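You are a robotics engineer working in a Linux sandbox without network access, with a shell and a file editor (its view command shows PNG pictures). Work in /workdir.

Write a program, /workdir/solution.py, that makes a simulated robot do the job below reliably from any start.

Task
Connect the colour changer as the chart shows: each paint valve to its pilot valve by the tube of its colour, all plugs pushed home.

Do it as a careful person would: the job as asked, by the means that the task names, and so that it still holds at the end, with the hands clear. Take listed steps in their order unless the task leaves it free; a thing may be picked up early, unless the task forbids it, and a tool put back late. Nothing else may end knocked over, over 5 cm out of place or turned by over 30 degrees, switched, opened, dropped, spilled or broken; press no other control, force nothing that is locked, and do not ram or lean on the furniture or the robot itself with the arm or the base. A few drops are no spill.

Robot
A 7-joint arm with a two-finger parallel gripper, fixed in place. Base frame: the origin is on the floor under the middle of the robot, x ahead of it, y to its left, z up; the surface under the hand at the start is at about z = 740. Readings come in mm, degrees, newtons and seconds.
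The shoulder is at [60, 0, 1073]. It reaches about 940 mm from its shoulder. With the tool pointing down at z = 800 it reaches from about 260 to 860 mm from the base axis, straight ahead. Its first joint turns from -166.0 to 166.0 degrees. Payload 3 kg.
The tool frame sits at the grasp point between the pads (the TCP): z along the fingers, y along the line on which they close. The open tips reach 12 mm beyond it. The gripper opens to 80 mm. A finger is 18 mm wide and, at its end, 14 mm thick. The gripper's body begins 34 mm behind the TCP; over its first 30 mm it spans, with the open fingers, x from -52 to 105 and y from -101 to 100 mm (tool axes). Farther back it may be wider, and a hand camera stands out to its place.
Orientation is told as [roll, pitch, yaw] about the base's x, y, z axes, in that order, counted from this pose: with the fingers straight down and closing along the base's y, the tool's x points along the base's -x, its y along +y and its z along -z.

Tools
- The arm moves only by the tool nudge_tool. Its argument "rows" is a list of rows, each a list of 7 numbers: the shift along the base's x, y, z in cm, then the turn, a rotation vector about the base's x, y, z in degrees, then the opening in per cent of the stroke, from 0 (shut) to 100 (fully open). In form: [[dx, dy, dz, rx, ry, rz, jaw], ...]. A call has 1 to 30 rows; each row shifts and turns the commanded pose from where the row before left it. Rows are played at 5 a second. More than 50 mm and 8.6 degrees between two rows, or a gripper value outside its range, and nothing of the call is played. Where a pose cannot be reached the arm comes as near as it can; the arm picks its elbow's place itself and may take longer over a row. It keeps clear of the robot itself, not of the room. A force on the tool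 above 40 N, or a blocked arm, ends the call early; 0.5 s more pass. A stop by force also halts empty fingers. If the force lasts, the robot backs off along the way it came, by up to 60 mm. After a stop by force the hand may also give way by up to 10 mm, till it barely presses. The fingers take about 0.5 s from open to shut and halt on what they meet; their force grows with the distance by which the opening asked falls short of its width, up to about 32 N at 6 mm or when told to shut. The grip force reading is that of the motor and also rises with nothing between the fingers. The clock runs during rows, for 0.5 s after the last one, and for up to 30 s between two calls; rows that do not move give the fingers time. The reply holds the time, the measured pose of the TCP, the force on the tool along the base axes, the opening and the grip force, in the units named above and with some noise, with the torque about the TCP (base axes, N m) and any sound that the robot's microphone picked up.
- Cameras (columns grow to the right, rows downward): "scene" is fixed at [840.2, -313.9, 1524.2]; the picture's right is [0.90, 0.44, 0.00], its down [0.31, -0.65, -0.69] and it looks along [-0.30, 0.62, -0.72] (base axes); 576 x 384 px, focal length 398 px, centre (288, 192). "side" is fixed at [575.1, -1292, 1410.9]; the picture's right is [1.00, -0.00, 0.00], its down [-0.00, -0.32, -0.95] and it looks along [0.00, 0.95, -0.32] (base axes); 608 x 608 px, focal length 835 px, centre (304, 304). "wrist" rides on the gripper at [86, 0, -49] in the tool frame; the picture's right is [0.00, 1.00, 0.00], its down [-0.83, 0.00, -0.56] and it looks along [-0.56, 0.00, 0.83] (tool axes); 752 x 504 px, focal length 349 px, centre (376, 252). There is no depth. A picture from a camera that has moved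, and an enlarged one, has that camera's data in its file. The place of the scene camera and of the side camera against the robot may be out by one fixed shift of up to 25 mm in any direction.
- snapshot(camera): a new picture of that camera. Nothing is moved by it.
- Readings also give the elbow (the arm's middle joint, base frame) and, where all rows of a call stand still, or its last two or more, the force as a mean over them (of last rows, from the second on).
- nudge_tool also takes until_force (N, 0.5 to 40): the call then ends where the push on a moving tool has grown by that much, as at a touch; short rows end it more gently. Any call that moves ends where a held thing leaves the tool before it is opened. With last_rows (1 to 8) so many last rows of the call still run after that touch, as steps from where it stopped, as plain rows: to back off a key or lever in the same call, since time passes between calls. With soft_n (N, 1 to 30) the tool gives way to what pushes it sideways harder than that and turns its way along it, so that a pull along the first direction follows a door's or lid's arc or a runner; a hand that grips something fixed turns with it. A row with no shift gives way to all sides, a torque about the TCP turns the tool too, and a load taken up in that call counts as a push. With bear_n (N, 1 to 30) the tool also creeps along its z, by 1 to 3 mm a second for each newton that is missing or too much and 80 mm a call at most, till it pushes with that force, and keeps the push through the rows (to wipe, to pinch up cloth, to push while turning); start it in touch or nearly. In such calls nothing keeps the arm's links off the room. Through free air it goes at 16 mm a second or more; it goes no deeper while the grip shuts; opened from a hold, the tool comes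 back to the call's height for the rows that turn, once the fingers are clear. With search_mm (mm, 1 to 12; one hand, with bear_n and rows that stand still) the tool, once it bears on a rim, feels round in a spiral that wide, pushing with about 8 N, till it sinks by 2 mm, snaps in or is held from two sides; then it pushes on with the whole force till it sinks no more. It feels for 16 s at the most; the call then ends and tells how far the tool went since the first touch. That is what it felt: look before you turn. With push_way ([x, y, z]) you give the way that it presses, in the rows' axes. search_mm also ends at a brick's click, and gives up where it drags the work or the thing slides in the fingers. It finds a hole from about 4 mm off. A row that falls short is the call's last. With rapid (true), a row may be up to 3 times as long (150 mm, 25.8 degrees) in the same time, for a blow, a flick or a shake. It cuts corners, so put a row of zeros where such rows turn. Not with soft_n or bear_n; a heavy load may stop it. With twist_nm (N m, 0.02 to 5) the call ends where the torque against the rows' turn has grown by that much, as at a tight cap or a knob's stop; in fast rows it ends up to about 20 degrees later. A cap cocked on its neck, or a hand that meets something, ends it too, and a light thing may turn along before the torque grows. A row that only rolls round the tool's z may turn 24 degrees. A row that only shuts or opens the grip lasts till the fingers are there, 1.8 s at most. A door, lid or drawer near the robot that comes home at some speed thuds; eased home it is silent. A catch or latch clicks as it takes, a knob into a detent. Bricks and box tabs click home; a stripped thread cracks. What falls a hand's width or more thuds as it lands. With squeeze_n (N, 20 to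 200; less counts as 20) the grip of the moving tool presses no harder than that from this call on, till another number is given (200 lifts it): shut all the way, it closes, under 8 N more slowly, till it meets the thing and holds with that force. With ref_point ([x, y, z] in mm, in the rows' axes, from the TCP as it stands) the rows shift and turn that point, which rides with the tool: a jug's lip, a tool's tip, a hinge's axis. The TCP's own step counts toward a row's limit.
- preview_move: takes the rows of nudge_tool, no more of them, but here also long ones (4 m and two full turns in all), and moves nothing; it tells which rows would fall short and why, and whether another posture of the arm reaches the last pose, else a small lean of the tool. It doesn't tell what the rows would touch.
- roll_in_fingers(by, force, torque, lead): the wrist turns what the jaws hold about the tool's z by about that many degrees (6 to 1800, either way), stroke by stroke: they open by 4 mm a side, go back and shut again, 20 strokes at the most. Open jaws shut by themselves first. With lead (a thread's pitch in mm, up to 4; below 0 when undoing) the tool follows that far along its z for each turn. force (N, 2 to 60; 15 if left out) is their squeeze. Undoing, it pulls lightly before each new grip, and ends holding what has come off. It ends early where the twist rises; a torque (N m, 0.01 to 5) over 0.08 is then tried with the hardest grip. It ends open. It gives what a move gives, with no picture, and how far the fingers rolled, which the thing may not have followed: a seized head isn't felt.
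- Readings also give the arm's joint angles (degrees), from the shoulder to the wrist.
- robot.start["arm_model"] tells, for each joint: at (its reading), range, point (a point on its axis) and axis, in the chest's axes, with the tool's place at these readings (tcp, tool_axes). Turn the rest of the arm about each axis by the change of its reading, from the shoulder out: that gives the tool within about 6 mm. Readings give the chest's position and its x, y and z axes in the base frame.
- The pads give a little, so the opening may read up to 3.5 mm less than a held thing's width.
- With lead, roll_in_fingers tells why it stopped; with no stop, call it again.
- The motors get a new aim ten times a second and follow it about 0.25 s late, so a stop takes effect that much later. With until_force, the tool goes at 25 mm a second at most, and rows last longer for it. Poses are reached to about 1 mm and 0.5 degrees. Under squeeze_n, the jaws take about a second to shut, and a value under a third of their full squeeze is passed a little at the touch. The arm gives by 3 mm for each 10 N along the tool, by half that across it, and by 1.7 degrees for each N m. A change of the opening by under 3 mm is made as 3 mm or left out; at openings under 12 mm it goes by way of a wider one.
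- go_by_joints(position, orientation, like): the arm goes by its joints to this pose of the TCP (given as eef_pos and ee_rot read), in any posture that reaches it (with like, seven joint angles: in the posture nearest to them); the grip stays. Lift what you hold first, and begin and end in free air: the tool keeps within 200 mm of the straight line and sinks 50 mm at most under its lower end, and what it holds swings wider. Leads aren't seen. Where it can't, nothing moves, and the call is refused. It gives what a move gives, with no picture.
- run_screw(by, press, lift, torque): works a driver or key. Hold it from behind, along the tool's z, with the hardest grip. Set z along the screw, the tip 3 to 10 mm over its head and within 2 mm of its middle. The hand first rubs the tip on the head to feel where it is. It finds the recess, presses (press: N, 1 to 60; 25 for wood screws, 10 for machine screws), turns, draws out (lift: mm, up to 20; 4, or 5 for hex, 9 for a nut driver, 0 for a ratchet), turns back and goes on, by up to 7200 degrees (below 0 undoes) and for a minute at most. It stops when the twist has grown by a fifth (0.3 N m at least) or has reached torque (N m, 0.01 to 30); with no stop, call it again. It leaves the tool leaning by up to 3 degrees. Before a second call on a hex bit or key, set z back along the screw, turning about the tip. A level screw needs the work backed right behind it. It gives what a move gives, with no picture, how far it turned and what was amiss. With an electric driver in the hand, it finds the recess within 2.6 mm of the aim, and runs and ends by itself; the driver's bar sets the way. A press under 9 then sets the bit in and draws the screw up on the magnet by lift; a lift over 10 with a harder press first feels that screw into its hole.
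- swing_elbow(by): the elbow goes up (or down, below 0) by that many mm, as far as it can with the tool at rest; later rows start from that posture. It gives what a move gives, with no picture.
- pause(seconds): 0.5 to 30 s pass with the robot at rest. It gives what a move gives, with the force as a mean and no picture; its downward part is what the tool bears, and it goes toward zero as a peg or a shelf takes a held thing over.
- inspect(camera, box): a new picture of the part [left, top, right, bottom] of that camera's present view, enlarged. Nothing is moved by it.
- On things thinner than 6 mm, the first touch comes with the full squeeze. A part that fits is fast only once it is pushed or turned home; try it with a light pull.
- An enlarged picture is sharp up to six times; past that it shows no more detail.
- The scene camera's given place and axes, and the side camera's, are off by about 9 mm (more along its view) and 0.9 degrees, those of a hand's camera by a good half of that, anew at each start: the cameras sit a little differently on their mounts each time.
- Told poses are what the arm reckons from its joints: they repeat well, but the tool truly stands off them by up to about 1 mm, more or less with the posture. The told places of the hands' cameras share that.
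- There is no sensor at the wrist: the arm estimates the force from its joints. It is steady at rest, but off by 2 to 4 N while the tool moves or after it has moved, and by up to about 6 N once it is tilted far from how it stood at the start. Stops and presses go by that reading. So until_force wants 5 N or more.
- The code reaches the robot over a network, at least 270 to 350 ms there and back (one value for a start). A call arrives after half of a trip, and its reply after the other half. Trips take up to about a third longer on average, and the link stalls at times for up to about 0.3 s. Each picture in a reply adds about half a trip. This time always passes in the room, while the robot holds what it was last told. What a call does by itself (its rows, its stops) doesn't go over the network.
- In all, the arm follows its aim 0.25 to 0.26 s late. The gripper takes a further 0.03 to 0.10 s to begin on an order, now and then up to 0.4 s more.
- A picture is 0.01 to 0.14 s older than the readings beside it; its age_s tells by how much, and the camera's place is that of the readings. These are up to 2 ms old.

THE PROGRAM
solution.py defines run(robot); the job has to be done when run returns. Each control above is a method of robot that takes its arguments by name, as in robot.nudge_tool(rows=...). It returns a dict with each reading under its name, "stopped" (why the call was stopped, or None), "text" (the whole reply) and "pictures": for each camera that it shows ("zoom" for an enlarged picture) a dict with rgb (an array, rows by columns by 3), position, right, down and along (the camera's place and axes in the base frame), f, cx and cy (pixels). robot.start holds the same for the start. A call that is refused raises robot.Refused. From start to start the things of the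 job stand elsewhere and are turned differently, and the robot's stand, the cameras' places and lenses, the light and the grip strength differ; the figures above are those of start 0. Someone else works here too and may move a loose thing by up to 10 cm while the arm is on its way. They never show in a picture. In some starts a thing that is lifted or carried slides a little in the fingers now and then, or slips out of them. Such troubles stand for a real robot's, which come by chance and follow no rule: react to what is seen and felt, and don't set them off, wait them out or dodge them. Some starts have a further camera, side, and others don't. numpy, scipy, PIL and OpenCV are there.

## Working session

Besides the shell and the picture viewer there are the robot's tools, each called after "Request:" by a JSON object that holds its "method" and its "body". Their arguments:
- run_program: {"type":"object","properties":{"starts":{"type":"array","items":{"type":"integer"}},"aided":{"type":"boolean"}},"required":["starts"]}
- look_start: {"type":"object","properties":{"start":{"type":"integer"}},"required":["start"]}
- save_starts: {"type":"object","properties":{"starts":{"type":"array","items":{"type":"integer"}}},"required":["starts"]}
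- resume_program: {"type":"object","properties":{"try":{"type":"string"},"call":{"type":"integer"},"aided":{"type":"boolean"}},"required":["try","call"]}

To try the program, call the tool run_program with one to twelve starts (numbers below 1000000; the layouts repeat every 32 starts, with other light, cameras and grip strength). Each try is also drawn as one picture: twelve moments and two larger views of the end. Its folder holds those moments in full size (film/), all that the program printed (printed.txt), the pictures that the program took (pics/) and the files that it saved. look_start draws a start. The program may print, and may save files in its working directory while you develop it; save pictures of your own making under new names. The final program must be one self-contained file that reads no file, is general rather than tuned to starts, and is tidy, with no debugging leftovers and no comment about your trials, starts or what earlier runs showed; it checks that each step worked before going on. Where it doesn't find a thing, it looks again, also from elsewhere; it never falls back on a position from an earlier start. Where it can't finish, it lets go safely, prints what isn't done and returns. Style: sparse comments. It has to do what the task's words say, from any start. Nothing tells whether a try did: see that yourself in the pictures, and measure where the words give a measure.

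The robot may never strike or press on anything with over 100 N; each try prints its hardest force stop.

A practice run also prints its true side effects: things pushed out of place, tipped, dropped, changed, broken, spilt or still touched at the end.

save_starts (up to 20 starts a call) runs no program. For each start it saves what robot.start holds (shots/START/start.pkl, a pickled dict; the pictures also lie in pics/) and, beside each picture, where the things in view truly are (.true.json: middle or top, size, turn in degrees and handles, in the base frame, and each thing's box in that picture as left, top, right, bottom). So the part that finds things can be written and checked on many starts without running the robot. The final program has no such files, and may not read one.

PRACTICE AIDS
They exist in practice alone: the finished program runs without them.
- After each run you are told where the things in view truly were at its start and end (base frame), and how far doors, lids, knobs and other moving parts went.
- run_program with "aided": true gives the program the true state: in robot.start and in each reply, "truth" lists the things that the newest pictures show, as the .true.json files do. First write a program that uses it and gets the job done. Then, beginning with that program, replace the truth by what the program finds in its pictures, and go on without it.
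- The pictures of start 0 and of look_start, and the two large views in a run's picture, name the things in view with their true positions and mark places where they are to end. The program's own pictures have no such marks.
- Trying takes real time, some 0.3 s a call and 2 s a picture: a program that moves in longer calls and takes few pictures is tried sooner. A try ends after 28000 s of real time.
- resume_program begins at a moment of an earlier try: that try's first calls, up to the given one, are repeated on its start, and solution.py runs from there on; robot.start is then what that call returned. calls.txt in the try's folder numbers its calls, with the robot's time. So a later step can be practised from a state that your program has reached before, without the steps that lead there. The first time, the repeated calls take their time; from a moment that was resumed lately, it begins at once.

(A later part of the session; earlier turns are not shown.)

```bash
cd /workdir && cat src/a_core.py src/f_arm.py; cat dev/build.sh dev/devhooks.py dev/stat.sh dev/seq.py dev/ed.py
```

```text
"""Connects the colour changer's pilot tubes as its chart shows.

Lengths are mm, angles degrees. The work frame lies on the bench under the middle of the
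socket row: x into the valve blocks, y along them to the left, z up.
"""
from contextlib import suppress

import cv2
import numpy as np
from scipy import ndimage
from scipy.optimize import least_squares, linear_sum_assignment
from scipy.spatial.transform import Rotation

COLOURS = ("red", "orange", "yellow", "green", "blue", "purple", "white", "brown")
HUES = {"red": 0, "orange": 25, "yellow": 52, "green": 130, "blue": 218, "purple": 274}

# The colour changer
BENCH_Z = 740.0
PAINT_Y = np.array([119.0, 85, 51, 17, -17, -51, -85, -119])
PILOT_Y = np.array([286.0, 252, 218, 184, -184, -218, -252, -286])
SOCKET_Y = np.r_[PAINT_Y, PILOT_Y]
SOCKET_Z, LABEL_Z, CAP_X, CAP_Z = 39.8, 62.0, 25.0, 111.0

# A plug's pin, barrel and ferrule: (rear, front, rear radius, front radius) from the barrel's middle
PLUG_PARTS = np.array([[13.0, 25, 2.5, 2.5], [-13, 13, 6.4, 6.4], [-22, -13, 3, 4.5]])
PLUG_TIP, PLUG_SHOULDER, PLUG_TAIL, PLUG_R = 25.0, 13.0, -22.0, 6.5
IN_SOCKET = np.array([11, 4, 5, 14, 18])
TUBE_LENGTH, TUBE_R, TUBE_STEP = 360.0, 2.2, 5.0

# The arm
REACH = 700.0
CAMERA_AT, CAMERA_ALONG = np.array([86, 0, -48.5]), np.array([-0.562, 0, 0.827])
TOOL_DOWN = np.diag([-1.0, 1.0, -1.0])
UP = np.array([0.0, 0.0, 1.0])


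class GiveUp(Exception):
    pass


def unit(v):
    return v / np.maximum(np.linalg.norm(v, axis=-1, keepdims=True), 1e-9)


def wrap(angle):
    return (angle + 180) % 360 - 180


def turn_z(angle):
    return Rotation.from_euler("z", angle, degrees=True).as_matrix()


def heading(yaw, pitch=0.0):
    yaw, pitch = np.broadcast_arrays(np.radians(yaw), np.radians(pitch))
    return np.stack([np.cos(yaw) * np.cos(pitch), np.sin(yaw) * np.cos(pitch), np.sin(pitch)], -1)


def yaw_of(v):
    return np.degrees(np.arctan2(v[..., 1], v[..., 0]))


def tool_axes(yaw=0.0, lean=0.0, roll=0.0):
    """Tool axes as columns; a positive lean swings the fingertips forward."""
    angles = np.stack(np.broadcast_arrays(roll, -lean, yaw), -1)
    return Rotation.from_euler("xyz", angles, degrees=True).as_matrix() @ TOOL_DOWN


def grid(xs, ys, zs):
    return np.stack(np.meshgrid(xs, ys, zs, indexing="ij"), -1).astype(np.float32).squeeze()


def blur(image, sigma):
    return cv2.GaussianBlur(image.astype(np.float32), (0, 0), sigma)


def ramp(x, zero, one):
    return np.clip((x - zero) / (one - zero), 0, 1)


def lookup(image, pixels):
    """Bilinear values of an image at pixel places of any shape; zero outside."""
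    flat = pixels.reshape(-1, 2)
    width = min(max(len(flat), 1), 4096)
    padded = np.zeros((len(flat) // width + 1, width, 2), np.float32)
    padded.reshape(-1, 2)[:len(flat)] = flat.clip(-9, 9999)
    values = cv2.remap(image.astype(np.float32, copy=False), padded, None, cv2.INTER_LINEAR)
    depth = image.shape[2:]
    return values.reshape(-1, *depth)[:len(flat)].reshape(pixels.shape[:-1] + depth)


class View:
    """A picture with its camera in the work frame (frame: x, y, z, yaw in the base frame)."""

    def __init__(self, picture, frame, mount=np.zeros(6)):
        told = np.stack([picture[k] for k in ("right", "down", "along")], 1)
        told = Rotation.from_matrix(told).as_matrix()
        back = turn_z(-frame[3])
        self.pos = back @ (picture["position"] + told @ mount[:3] - frame[:3])
        self.axes = back @ told @ Rotation.from_rotvec(mount[3:], degrees=True).as_matrix()
        self.f, self.centre = picture["f"], np.array([picture["cx"], picture["cy"]]) - 0.5
        self.rgb = picture["rgb"]

    def project(self, points):
        q = (points - self.pos) @ self.axes
        return q[..., :2] * (self.f / np.maximum(q[..., 2:], 1.0)) + self.centre

    def sample(self, image, points):
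        return lookup(image, self.project(points))

    def shows(self, points):
        uv = self.project(points)
        return ((uv >= 0) & (uv <= np.array(self.rgb.shape[1::-1]) - 1)).all(-1)


class Arm:
    """Moves the tool and takes wrist pictures, all in the work frame."""

    def __init__(self, robot):
        self.robot = robot
        self.frame, self.mount = np.array([0, 0, BENCH_Z, 0]), np.zeros(6)
        self.reading = robot.start
        self.opening = self.reading["grip_width"]
        self.shoulder_in_base = np.array(self.reading["chest position"]) + [60, 0, 0]
        self.aim = self.pose_in_base()
        self.heard = set()

    def pose_in_base(self):
        turn = Rotation.from_euler("xyz", self.reading["ee_rot"], degrees=True).as_matrix()
        return np.array(self.reading["eef_pos"]), turn @ TOOL_DOWN

    def local(self, point):
        return (point - self.frame[:3]) @ turn_z(self.frame[3])

    @property
    def pos(self):
        return self.local(self.pose_in_base()[0])

    @property
    def axes(self):
        return turn_z(-self.frame[3]) @ self.pose_in_base()[1]

    @property
    def force(self):
        return np.array(self.reading["wrist_force"]) @ turn_z(self.frame[3])

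    @property
    def width(self):
        return self.reading["grip_width"]

    def stretch(self, pos, axes):
        """Distance from the shoulder to the wrist's centre."""
        along = axes[..., 2]
        out = pos - 207 * along - self.local(self.shoulder_in_base)
        axial = (out * along).sum(-1)
        return np.hypot(axial, np.sqrt((out ** 2).sum(-1) - axial ** 2) - 88)

    def rows(self, poses, step):
        turn, (here, facing), rows = turn_z(self.frame[3]), self.aim, []
        for pos, axes in poses:
            there = here if pos is None else turn @ pos + self.frame[:3]
            turned = facing if axes is None else turn @ axes
            spin = Rotation.from_matrix(turned @ facing.T).as_rotvec(degrees=True)
            count = int(max(np.linalg.norm(there - here) / step, np.linalg.norm(spin) / 8)) + 1
            row = np.r_[(there - here) / 10, spin] / count
            rows += [row.tolist() + [float(np.clip(self.opening / 0.8, 0, 100))]] * count
            here, facing = there, turned
        return rows, (here, facing)

    def follow(self, poses, opening=None, step=45.0, rest=0, **options):
        """Goes through the poses; False if the move was stopped."""
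        if opening is not None:
            self.opening = opening
        rows, aim = self.rows(poses, step)
        rows += [[0.0] * 6 + rows[-1][6:]] * rest
        for first in range(0, len(rows), 30):
            self.note(self.robot.nudge_tool(rows=rows[first:first + 30], **options))
            if self.reading["stopped"] or "out of reach" in self.reading["text"]:
                return False
        if "bear_n" not in options:
            self.aim = aim
        return True

    def note(self, reading):
        self.reading = reading
        self.aim = self.pose_in_base()
        for line in reading["text"].splitlines():
            if line.startswith("heard:"):
                self.heard |= {sound for sound in ("snap", "pop") if sound in line}
        TRACE(self)  # DEV

    def settle(self, pos, axes=None, **options):
        """Goes to a pose in free air and counts further moves from where the tool comes to rest."""
        done = self.move(pos, axes, rest=2, **options)
        self.aim = self.pose_in_base()
        return done

    def move(self, pos=None, axes=None, **options):
        return self.follow([(pos, axes)], **options)

    def travel(self, pos, axes):
        """Goes to a pose high above the bench, with the elbow upright."""
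        if self.pos[2] < 100:
            self.move(np.r_[self.pos[:2], 135])
        if self.move(pos, axes, opening=80, rest=1) and abs(self.reading["joint angles"][2]) < 40:
            return
        turn = turn_z(self.frame[3])
        there = turn @ pos + self.frame[:3]
        angles = Rotation.from_matrix(turn @ axes @ TOOL_DOWN).as_euler("xyz", degrees=True)
        bearing = float(yaw_of(there - self.shoulder_in_base))
        like = [bearing, 15, 0, 120, 0, 50, float(wrap(bearing - angles[2]))]
        with suppress(self.robot.Refused):
            self.note(self.robot.go_by_joints(position=there.tolist(), orientation=angles.tolist(), like=like))
            self.settle(None)

    def picture(self):
        return self.robot.snapshot(camera="wrist")["pictures"]["wrist"]

    def inward(self, pos):
        return unit((self.local(self.shoulder_in_base) - pos) * [1, 1, 0])

    def picture_from(self, pos, axes):
        while self.stretch(pos, axes) > REACH - 20:
            pos = pos + 5 * self.inward(pos)
        self.travel(pos, axes)
        return self.picture()

    def picture_of(self, target, eye):
        """A picture of a point, from as near to eye as the arm reaches."""
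        while True:
            along = unit(np.subtract(target, eye))
            roll = np.arcsin(np.clip(along[1] / CAMERA_ALONG[2], -0.7, 0.7))
            lean = np.arctan2(along[0], -along[2]) + np.arctan2(CAMERA_ALONG[0], CAMERA_ALONG[2] * np.cos(roll))
            axes = tool_axes(0, np.degrees(lean), np.degrees(roll))
            pos = eye - axes @ CAMERA_AT
            if self.stretch(pos, axes) <= REACH - 20:
                return self.picture_from(pos, axes)
            eye = eye + 5 * self.inward(pos)

    def view(self, picture):
        return View(picture, self.frame, self.mount)


#!/bin/bash
cd /workdir
if [ "$1" = final ]; then cat src/*.py | grep -v '# DEV$' > solution.py
else cat src/a_core.py dev/devhooks.py $(ls src/*.py | tail -n +2) > solution.py; fi
python3 -m py_compile solution.py && wc -l solution.py
import pickle, time
np.set_printoptions(precision=1, suppress=True, linewidth=200)
CALLS = [0]
def LOG(*a):
    with open("log.txt", "a") as f: print(f"[{CALLS[0]}]", *[np.round(x, 2) if isinstance(x, (float, np.floating)) else x for x in a], file=f)
def SAY(*a):
    print(f'[{CALLS[0]}]', *[np.round(x, 2) if isinstance(x, (float, np.floating)) else x for x in a])
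STD = ('clock','eef_pos','ee_rot','wrist_force','wrist_torque','grip_width','grip_force','joint angles','elbow','chest position','chest axes',"joints allow a turn about the tool's z of",'mean force')
def TRACE(arm):
    r = arm.reading
    extra = [l for l in r['text'].split('\n') if l.split(':')[0] not in STD]
    with open('trace.txt', 'a') as f:
        print(CALLS[0], r['clock'], arm.pos, np.array(r['ee_rot']) - [0, 0, arm.frame[3]], 'F', arm.force, 'w', arm.width, np.array(r['joint angles']).round(), extra, file=f)
def SAVE(name, obj):
    pickle.dump(obj, open(f'{CALLS[0]:04d}_{name}.pkl', 'wb'))
class Counted:
    def __init__(s, robot): s._r = robot
    def __getattr__(s, k):
        a = getattr(s._r, k)
        if k in ('start', 'Refused'): return a
        def f(**kw):
            CALLS[0] += 1
            return a(**kw)
        return f


#!/bin/bash
for d in /workdir/runs/$1_start*; do echo "$(basename $d) $(tail -1 $d/calls.txt | cut -d' ' -f2)s: $(grep -oE '^\[[0-9]+\] (PICK FAILED|[A-Z]{3,}( [A-Z]{4,})?[0-9]?|NO SNAP|weak|search)' $d/log.txt | cut -d' ' -f2- | sort | uniq -c | awk '{n=$1;$1="";printf "%s=%s",$0,n}')"; done
from lib import *
r=sys.argv[1];a,b=(int(sys.argv[2]),int(sys.argv[3])) if len(sys.argv)>3 else (0,9999)
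log=open(rundir(r)+'/log.txt').read().split('\n')
ims=[]
fs=[f for f in sorted(glob.glob(rundir(r)+'/*survey.pkl')) if a<=int(os.path.basename(f)[:4])<=b]
k=0.62 if len(fs)>8 else 0.95
for f in fs:
    n=int(os.path.basename(f)[:4]);im=topview(load_survey(f)[2],k,labels=False)
    t=[l for l in log if l.startswith(f'[{n}] PICK') or l.startswith(f'[{n}] DRAG')]
    cv2.putText(im,(' '.join(t[0].split())[:75] if t else str(n)),(3,im.shape[0]-6),0,0.42,(0,0,0));im[-1]=0;im[:,-1]=0
    ims.append(im)
tile(ims,3 if len(fs)>8 else 2)
def sub(p,*pairs):
    p='/workdir/src/'+p;s=open(p).read()
    for a,b in pairs:
        assert s.count(a)==1,(p,a,s.count(a))
        s=s.replace(a,b)
    open(p,'w').write(s)
def between(p,a,b,new):
    p='/workdir/src/'+p;s=open(p).read();i=s.index(a);j=s.index(b,i) if b else len(s)
    open(p,'w').write(s[:i]+new+s[j:])
```

```bash
cd /workdir && cat src/c_see.py; cat dev/lib.py
```

```text
def colour_planes(rgb, grey):
    """Brightness and the two chroma components, balanced so that `grey` is neutral."""
    r, g, b = np.moveaxis(rgb.astype(np.float32) * np.float32(grey.mean() / grey), -1, 0)
    return (r + g + b) / 3, r - (g + b) / 2, (g - b) * np.float32(0.866)


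def neutral_of(rgb):
    pixels = rgb[::4, ::4].reshape(-1, 3).astype(float)
    low, high = pixels.min(1), pixels.max(1)
    pixels = pixels[(low > 50) & (high < 245) & (low > 0.72 * high)]
    return np.median(pixels / pixels.mean(1, keepdims=True), 0) if len(pixels) > 50 else np.ones(3)


class Sight(View):
    """A wrist view with a soft mask for each tube colour and for brass."""

    BANDS = {"red": (-25, 12), "orange": (12, 38), "brown": (10, 35), "yellow": (42, 75),
             "brass": (33, 68), "green": (90, 175), "blue": (190, 243), "purple": (247, 315)}

    def __init__(self, picture, frame, mount):
        super().__init__(picture, frame, mount)
        self.light, self.a, self.b = colour_planes(self.rgb, neutral_of(self.rgb))
        a, b = blur(self.a, 0.6), blur(self.b, 0.6)
        hue, chroma = np.degrees(np.arctan2(b, a)), np.hypot(a, b)
        hue -= 9 * blur(ramp(self.rgb[..., 0].astype(np.float32), 246, 254), 0.8)
        small = cv2.medianBlur(self.light[::3, ::3].clip(0, 255).astype(np.uint8), 21)
        ground = np.maximum(cv2.resize(small, hue.shape[::-1]).astype(np.float32), 60)
        tinted = ramp(chroma / (self.light + 40), 0.10, 0.24)
        self.masks = {name: tinted * ramp(abs(wrap(hue - (lo + hi) / 2)) - (hi - lo) / 2, 2, -2)
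                      for name, (lo, hi) in self.BANDS.items()}
        level = (ground + np.percentile(ground, 70)) / 2
        pale = blur(self.light, 0.7)
        vivid = cv2.dilate((1.25 * chroma + 0.4 * pale) * self.masks["orange"], np.ones((5, 5))) / level
        self.masks["orange"] *= ramp(vivid, 0.74, 0.86)
        self.masks["brown"] *= ramp(vivid, 0.92, 0.80)
        self.masks["white"] = (1 - tinted) * ramp(pale / np.maximum(ground, level).clip(0, 225), 1.02, 1.12)
        self.ridges = {colour: blur(self.masks[colour], 1.6) for colour in COLOURS}

    def contrast(self, name, pixels):
        """Values that are higher on the named material than around it."""
        if name == "white":
            return lookup(self.light, pixels)
        hue = np.radians(np.mean(self.BANDS[name]))
        return lookup(self.a, pixels) * np.cos(hue) + lookup(self.b, pixels) * np.sin(hue)

    def clear(self, pixels):
        """Whether pixels are in the picture and not on the open fingers."""
        u, v = pixels[..., 0], pixels[..., 1]
        side, down = abs(u - self.centre[0]) / self.f, (v - self.centre[1]) / self.f
        hidden = (down > 0.21) & (side > 0.27) & (side < 0.45 + down)
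        return (u >= 0) & (v >= 0) & (u <= self.rgb.shape[1] - 1) & (v <= self.rgb.shape[0] - 1) & ~hidden


class Probe:
    """Reads pictures at points in space, as a mean over the sights that show each point."""

    def __init__(self, sights, points):
        self.sights = sights
        self.pixels = [sight.project(points).astype(np.float32) for sight in sights]
        seen = [sight.clear(pixels) for sight, pixels in zip(sights, self.pixels)]
        self.count = sum(seen)
        self.weights = [(ok / np.maximum(self.count, 1.5)).astype(np.float32) for ok in seen]

    def mean(self, images):
        return sum(lookup(image, pixels) * weight
                   for image, pixels, weight in zip(images, self.pixels, self.weights))

    def mask(self, name):
        return self.mean(sight.masks[name] for sight in self.sights)


class Plug:
    """pose: the barrel's middle (x, y, z), then the pin's yaw and pitch."""

    def __init__(self, colour, pose):
        self.colour, self.pose = colour, np.array(pose, float)
        self.score, self.doubt, self.tube = 0.0, 0.0, np.zeros((0, 3))
        self.socket = self.mate = None

    @property
    def pos(self):
        return self.pose[:3]

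    @property
    def axis(self):
        return heading(*self.pose[3:])

    def along(self, distances):
        return self.pos + np.multiply.outer(distances, self.axis)


def plug_axes(pose):
    axis, side = heading(*pose[3:]), heading(pose[3] + 90)
    return np.stack([axis, side, heading(pose[3], pose[4] + 90)], 1)


def plug_outline(view, pose, pin=True):
    """Visible outline of each part: plug-frame points, picture normals, part, whether on the barrel."""
    axes = plug_axes(pose)
    eye = (view.pos - pose[:3]) @ axes

    def seen(points):
        return view.project(points @ axes.T + pose[:3])

    def surface(s, radius, angle):
        return np.stack(np.broadcast_arrays(s, radius * np.cos(angle), radius * np.sin(angle)), -1)

    facing, apart = np.arctan2(eye[2], eye[1]), np.hypot(*eye[1:])
    outlines, hulls = [], []
    for rear, front, r0, r1 in PLUG_PARTS:
        r_at_eye = r0 + (r1 - r0) * (eye[0] - rear) / (front - rear)
        limb = np.arccos(np.clip(r_at_eye / apart, -1, 1))
        angles = np.linspace(-np.pi, np.pi, int(5 * r1), endpoint=False)
        points, beside, rims = [], [], []
        for s, radius, cap_shows in ((rear, r0, eye[0] < rear), (front, r1, eye[0] > front)):
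            edge = facing + angles[(abs(angles) < limb) != cap_shows]
            points.append(surface(s, radius, edge))
            beside.append(surface(s, radius, edge + 0.01))
            rims.append(surface(s, radius, angles))
        share = np.arange(1.5, front - rear - 1, 2.5) / (front - rear)
        for side in (-limb, limb) if 0 < limb < np.pi else ():
            for line, t in ((points, share), (beside, share + 0.01)):
                line.append(surface(rear + t * (front - rear), r0 + t * (r1 - r0), facing + side))
        points, rims = np.vstack(points), seen(np.vstack(rims))
        normals = unit(seen(np.vstack(beside)) - seen(points))[:, ::-1] * [1, -1]
        normals *= np.sign(((seen(points) - rims.mean(0)) * normals).sum(1, keepdims=True))
        outlines.append((points, normals))
        hulls.append(cv2.convexHull(rims.astype(np.float32)))

    nearest = 0 if eye[0] > PLUG_SHOULDER else 2 if eye[0] < -PLUG_SHOULDER else 1
    result = []
    for part, (points, normals) in enumerate(outlines):
        inside = np.array([[cv2.pointPolygonTest(hull, tuple(uv), False) > 0 for hull in hulls]
                           for uv in seen(points) + normals])
        show = ~inside[:, abs(np.arange(3) - nearest) < abs(part - nearest)].any(1)
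        show &= (points[:, 0] > PLUG_TAIL + 0.1) & (pin | (points[:, 0] < PLUG_SHOULDER - 3))
        result.append((points[show], normals[show], np.full(show.sum(), part), inside[show].any(1)))
    return [np.concatenate(column) for column in zip(*result)]


def edge_profiles(sight, colour, pose, offsets, pin):
    """How strongly the picture steps down across the plug's outline, at offsets in mm."""
    points, normals, part, inner = plug_outline(sight, pose, pin)
    pixels = sight.project(points @ plug_axes(pose).T + pose[:3])
    scale = sight.f / ((pose[:3] - sight.pos) @ sight.axes[:, 2])
    lines = pixels[:, None] + scale * offsets[:, None] * normals[:, None]
    lines = lines.clip(0, np.array(sight.light.shape[::-1]) - 1)
    own, brass = sight.contrast(colour, lines), sight.contrast("brass", lines)
    profile = np.where((part == 1)[:, None], own, brass)
    distinct = colour not in ("orange", "yellow", "brown")
    profile[inner] = distinct * (2 * profile - own - brass)[inner]
    spacing = offsets[1] - offsets[0]
    sigma = max(0.8 / scale, 0.12)
    steps = -2.5 * sigma / spacing * ndimage.gaussian_filter1d(profile, sigma / spacing, order=1)
    return points, normals, pixels, scale, steps


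def fit_plug(sights, colour, pose, doubt, reaches=(3.0, 2.0, 1.5), pin=True):
    """Pulls the plug's outline onto edges; doubt(pose) gives the residuals of what is expected."""
    support = 0.0
    for reach in reaches:
        offsets = np.linspace(-reach - 1, reach + 1, 61)
        found = []
        for sight in sights:
            points, normals, pixels, scale, steps = edge_profiles(sight, colour, pose, offsets, pin)
            best = (steps * np.exp(-0.3 * (offsets / reach) ** 4)).argmax(1)
            weight = ramp(steps[np.arange(len(best)), best], 4, 20)
            target = pixels + scale * offsets[best, None] * normals
            found.append((sight, points, normals * (weight / scale)[:, None], target, weight))

        def misfit(x, found=found):
            axes = plug_axes(x)
            errors = [((sight.project(points @ axes.T + x[:3]) - target) * pull).sum(1)
                      for sight, points, pull, target, _ in found]
            return np.concatenate(errors + [doubt(x)])

        fit = least_squares(misfit, pose, loss="cauchy", f_scale=reach / 3, max_nfev=8)
        weights = np.concatenate([item[-1] for item in found])
        pose, support = fit.x, np.mean(weights * (abs(fit.fun[:len(weights)]) < weights * reach / 2))
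    return pose, support


def plug_score(sights, colour, poses):
    """How well the masks match plugs at these poses, 1 at best."""
    poses = np.asarray(poses)[..., None, :]
    axis, side = heading(poses[..., 3], poses[..., 4]), heading(poses[..., 3] + 90)

    def share(name, spots):
        s, t = np.array(spots, float).T[:, :, None]
        points = poses[..., :3] + s * axis + t * side
        return Probe(sights, points).mask(name).mean(-1)

    barrel = share(colour, [(s, t) for s in (-9, -3, 3, 9) for t in (-4.5, 0, 4.5)])
    around = share(colour, [(s, t * u) for s, t in ((-19, 8), (-7, 10), (7, 10), (20, 7)) for u in (-1, 1)])
    pin, ferrule = share("brass", [(19, 0), (23, 0)]), share("brass", [(-16, 0), (-19, 0)])
    tube = share(colour, [(-27, 0), (-31, 0), (-35, 0)]) - share(colour, [(30, 0), (34, 0)])
    return 0.45 * (barrel - around) + 0.2 * (pin + ferrule) + 0.15 * tube


def lying(pose):
    return [0.03 * (pose[2] - PLUG_R), 0.03 * pose[4], min(pose[2] - PLUG_R + 2, 0)]


def overlap(one, other):
    a, b = (plug.along(np.arange(-12, 13, 3.0)) * [1, 1, 0.5] for plug in (one, other))
    return np.linalg.norm(a[:, None] - b, axis=-1).min() < 6


def trace_tube(sights, plug, length, goal=None):
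    """Follows a tube from its plug by a beam search for a smooth line that all sights agree on."""
    images = [sight.ridges[plug.colour] for sight in sights]
    bends = np.array([(yaw, pitch) for yaw in (-24, -14, -7, -2, 2, 7, 14, 24) for pitch in (-9, -3, 0, 3, 9)])
    effort = (bends[:, 0] / 40) ** 2 + (bends[:, 1] / 30) ** 2
    paths = plug.along(np.array([[PLUG_TAIL]]))
    angles, costs = np.array([[plug.pose[3] + 180, -plug.pose[4]]]), np.zeros(1)
    for left in np.arange(length - TUBE_STEP, -1, -TUBE_STEP):
        turned = angles[:, None] + bends
        tips = paths[:, -1:] + TUBE_STEP * heading(turned[..., 0], turned[..., 1])
        cost = costs[:, None] + effort + 1 - Probe(sights, tips).mean(images)
        cost += 0.3 * np.maximum(1 - tips[..., 2], 0) + 0.001 * tips[..., 2] + 2 * (changer_height(tips) > 0)
        rank = cost if goal is None else cost + 0.2 * np.maximum(
            np.linalg.norm(tips - goal, axis=-1) - left - 12, 0)
        order = rank.ravel().argsort()[:1000]
        tips, turned = tips.reshape(-1, 3)[order], turned.reshape(-1, 2)[order]
        cells = np.rint(np.c_[tips / [1.5, 1.5, 2], turned / 10]) @ 1000.0 ** np.arange(5)
        keep = np.sort(np.unique(cells, return_index=True)[1])[:90]
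        paths = np.concatenate([paths[order[keep] // len(bends)], tips[keep, None]], 1)
        angles, costs = turned[keep], cost.ravel()[order[keep]]
    return paths[0], Probe(sights, paths[0]).mean(images)


def judged_plug(sights, colour, pose):
    """A loose plug fitted from a rough pose, scored by masks, edges and the tube behind it."""
    pose, support = fit_plug(sights, colour, pose, lying)
    plug = Plug(colour, pose)
    backing = trace_tube(sights, plug, 45)[1][2:].mean()
    plug.score = 0.4 * plug_score(sights, colour, pose) + 0.35 * support + 0.25 * backing
    plug.info = (plug_score(sights, colour, pose), support, backing)  # DEV
    return plug


def find_loose(sights, levels, colour, known):
    """The plugs of a colour that are not among the known ones."""
    wanted = 2 - sum(plug.colour == colour for plug in known)
    spots = []
    for points, probe, by_brass in levels if wanted else ():
        thick = blur(probe.mask(colour) ** 2, 2) * by_brass
        for i, j in np.argwhere((thick > 0.2) & (thick == cv2.dilate(thick, np.ones((9, 9))))):
            spots.append((thick[i, j], *points[i, j]))
    tries = np.array([[x, y, 0, yaw, 0] for x in range(-6, 7, 2) for y in range(-6, 7, 2)
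                      for yaw in range(-180, 180, 12)])
    rough = []
    for _, *place in sorted(spots, reverse=True)[:14]:
        near = [sight for sight in sights if sight.clear(sight.project(np.array(place)))]
        if len(near) > 1:
            poses = tries + np.r_[place, 0, 0]
            scores = plug_score(near, colour, poses)
            rough.append((scores.max(), poses[scores.argmax()], near))
    plugs = []
    for score, pose, near in sorted(rough, key=lambda item: -item[0])[:8]:
        sure = [plug for plug in plugs if plug.score > 0.72]
        if score < 0.35 or len(sure) >= wanted:
            break
        if any(overlap(Plug(colour, pose), other) for other in known + sure):
            continue
        plug = judged_plug(near, colour, pose)
        if plug.score < 0.78:
            plug = max(plug, judged_plug(near, colour, pose + [0, 0, 0, 180, 0]), key=lambda p: p.score)
        plug.pose[3] = wrap(plug.pose[3])
        if plug.score > 0.5 and not any(overlap(plug, other) and other.score >= plug.score
                                        for other in known + plugs):
            plugs = [other for other in plugs if not overlap(plug, other)] + [plug]
    return sorted(plugs, key=lambda plug: -plug.score)[:wanted]


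def seat(y):
    return np.array([-PLUG_SHOULDER, y, SOCKET_Z, 0, 0])


def find_seated(sights, colour, y, latched):
    """The plug of that colour in the socket at y, if there is one."""
    plug = Plug(colour, seat(y))
    plug.score, plug.socket = 1.0, y
    near = [sight for sight in sights if sight.clear(sight.project(plug.pos))]
    share = Probe(near, grid([-20, -15, -10], [y - 3, y + 3], SOCKET_Z)).mask(colour).mean() if near else 0
    if latched and share < 0.5: LOG("weak seated", colour, y, share)  # DEV
    if latched or share < 0.3:
        return plug if latched and share > 0.15 else None
    plug.pose, support = fit_plug(near, colour, seat(y), lambda pose: (pose - seat(y)) * [0.02, 0.3, 0.5, 0.1, 0.2],
                                  pin=False)
    ferrule = Probe(near, plug.along(np.array([-16.0, -19]))).mask("brass").mean()
    return plug if support > 0.35 and ferrule > 0.3 and (abs(plug.pose - seat(y)) < IN_SOCKET).all() else None


def find_plugs(sights, sockets, latched, known=()):
    """The known plugs and all others in sight; sockets gives each colour's two y."""
    known = list(known)
    for colour, ys in sockets.items():
        for y in ys:
            if all(plug.socket != y for plug in known) and sum(plug.colour == colour for plug in known) < 2:
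                known += filter(None, [find_seated(sights, colour, y, y in latched)])
    levels = []
    for z in (PLUG_R, 17, 28, SOCKET_Z) if len(known) < len(SOCKET_Y) else ():
        points = grid(np.arange(-340, 120, 2.0), np.arange(-600, 600, 2.0), z)
        probe = Probe(sights, points)
        by_brass = ramp(cv2.dilate(probe.mask("brass"), np.ones((21, 21))), 0.2, 0.6)
        levels.append((points, probe, by_brass * (changer_height(points) == 0)))
    loose = [plug for colour in COLOURS for plug in find_loose(sights, levels, colour, known)]
    for plug in sorted(loose, key=lambda plug: -plug.score):
        if not any(overlap(plug, other) for other in known):
            plug.socket = next((y for y in sockets[plug.colour]
                                if (abs(plug.pose - seat(y)) < IN_SOCKET).all()), None)
            known.append(plug)
    return known


def join_up(sights, found):
    """Pairs the plugs and traces their tubes. A hidden mate is added, with no score, at its tube's end."""
    plugs, full = list(found), int(TUBE_LENGTH / TUBE_STEP) + 1
    for plug in found:
        plug.mate = next((p for p in found if p.colour == plug.colour and p is not plug), None)
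        plug.tube = None
    for plug in found:
        if plug.tube is not None:
            continue
        goal = plug.mate and plug.mate.along(PLUG_TAIL)
        line, backing = trace_tube(sights, plug, TUBE_LENGTH, goal)
        seen = ndimage.uniform_filter1d(backing, 7) > 0.25
        seen[:4] = True
        plug.tube = line[np.logical_and.accumulate(seen)]
        if plug.mate is None:
            yaw = yaw_of(plug.tube[-1] - plug.tube[-4])
            end = plug.tube[-1] + (TUBE_STEP * (full - len(plug.tube)) - PLUG_TAIL) * heading(yaw)
            plug.mate = Plug(plug.colour, [*end[:2], PLUG_R, yaw, 0])
            plug.mate.mate, plug.mate.tube = plug, plug.mate.along(np.array([PLUG_TAIL]))
            plugs.append(plug.mate)
        elif seen.all() and np.linalg.norm(line[-1] - goal) < 12:
            plug.mate.tube = np.vstack([goal, line[-2::-1]])
    return plugs


import pickle,time,glob,json,sys,os
from PIL import Image
for _f in sorted(glob.glob('/workdir/src/*.py')):
    exec(compile(open(_f).read(),_f,'exec'))
np.set_printoptions(precision=1, suppress=True, linewidth=200)
def LOG(*a): print(*[np.round(x, 2) if isinstance(x, (float, np.floating)) else x for x in a])
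def SAVE(*a): pass
def ticks(im,k,a0,b0,sa,sb,every=10):
    im=np.ascontiguousarray(im.clip(0,255).astype(np.uint8)); e=int(every*k)
    for i in range(0,im.shape[1],e): cv2.putText(im,str(int(a0+sa*i/k)),(i,12),0,0.35,(255,0,255))
    for i in range(0,im.shape[0],e): cv2.putText(im,str(int(b0+sb*i/k)),(2,i+4),0,0.35,(255,0,255))
    im[::e,::5]=(0,255,255); im[::5,::e]=(0,255,255)
    return im
def tile(ims,cols,out='/workdir/pics/a.png'):
    h=max(i.shape[0] for i in ims);w=max(i.shape[1] for i in ims)
    M=np.zeros((h*((len(ims)+cols-1)//cols),w*cols,3),np.uint8)
    for n,i in enumerate(ims):
        if i.ndim==2:i=np.dstack([i]*3)
        M[n//cols*h:n//cols*h+i.shape[0],n%cols*w:n%cols*w+i.shape[1]]=i.clip(0,255)
    Image.fromarray(M).save(out)
def vray(v,uv): return unit(v.axes@np.r_[(np.array(uv)-v.centre)/v.f,1])
def vtri(obs):
    A=np.zeros((3,3));b=np.zeros(3)
    for v,P in obs:
        d=unit(np.array(P)-v.pos) if len(P)==3 else vray(v,P);M=np.eye(3)-np.outer(d,d);A+=M;b+=M@v.pos
    return np.linalg.solve(A,b)
RGB={'red':(255,0,0),'orange':(255,140,0),'yellow':(220,220,0),'green':(0,200,0),'blue':(0,80,255),'purple':(170,0,255),'white':(0,255,255),'brown':(120,60,20)}
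def overlay(v,plugs,k=1.0):
    im=cv2.resize(v.rgb,None,fx=k,fy=k,interpolation=cv2.INTER_CUBIC)
    for p in plugs:
        for q in (v.project(p.tube)+.5)*k-.5 if len(p.tube) else []: cv2.circle(im,(int(q[0]*16),int(q[1]*16)),16,(0,0,0),-1,cv2.LINE_AA,4)
        if v.shows(p.pos):
            pts=plug_outline(v,p.pose)[0]
            for q in (v.project(pts@plug_axes(p.pose).T+p.pos)+.5)*k-.5: cv2.circle(im,(int(q[0]*16),int(q[1]*16)),12 if v.f<500 else 40,(255,0,255),-1,cv2.LINE_AA,4)
    return im
def topview(plugs,k=1.6,y0=480,extra=None,labels=True):
    im=np.full((int(380*k),int(2*y0*k),3),235,np.uint8)
    P=lambda p:(int((y0-p[1])*k),int((50-p[0])*k))
    cv2.rectangle(im,P([50,307]),P([0,-307]),(90,90,90),-1)
    for y in SOCKET_Y: cv2.circle(im,P([3,y]),3,(255,200,0),-1)
    segs=[]
    for p in plugs:
        for a,b in zip(p.tube,p.tube[1:]): segs.append((a[2],a,b,RGB[p.colour],4.4))
        segs+= [(p.pos[2],*p.along(np.array([-22,25.])),(190,160,60),5),(p.pos[2]+.1,*p.along(np.array([-8,8.])),RGB[p.colour],13)]
    for z,a,b,c,w in sorted(segs,key=lambda s:s[0]): cv2.line(im,P(a),P(b),c,int(w*k))
    for p in plugs:
        for q in p.tube[5::7] if labels else []: cv2.putText(im,str(int(round(q[2]))),P(q),0,0.35,(0,0,0))
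    if extra: extra(im,P)
    return im
SOCK={c:(PAINT_Y[i],PILOT_Y[n-1]) for i,(c,n) in enumerate(zip(COLOURS,(2,4,1,3,7,5,8,6)))}
def loadpic(path):
    c=json.load(open(path[:-4]+'.json'))
    for k in ('position','right','down','along'): c[k]=np.array(c[k],float)
    c['rgb']=np.array(Image.open(path).convert('RGB')); return c
def load_survey(f):
    frame,mount,L=pickle.load(open(f,'rb'));plugs=[]
    for c,pose,tube,sock,score in L:
        p=Plug(c,pose);p.tube=tube;p.socket=sock;p.score=score;plugs.append(p)
    for p in plugs: p.mate=next((q for q in plugs if q.colour==p.colour and q is not p),None)
    return frame,mount,plugs
def rundir(r): return glob.glob(f'/workdir/runs/*{r}')[0]
def survey_pics(r,call,n=7):
    fs=sorted(glob.glob(rundir(r)+'/pics/*_wrist.png'),key=lambda f:int(os.path.basename(f).split('_')[0]))
    return [loadpic(f) for f in [f for f in fs if int(os.path.basename(f).split('_')[0])<=call][-n:]]
def TRACE(*a): pass
def fake_arm(r,frame):
    s=int(r.split('start')[1])%32
    class R: start=pickle.load(open(f'/workdir/shots/{s}/start.pkl','rb'))
    a=Arm(R);a.frame=frame;return a
```

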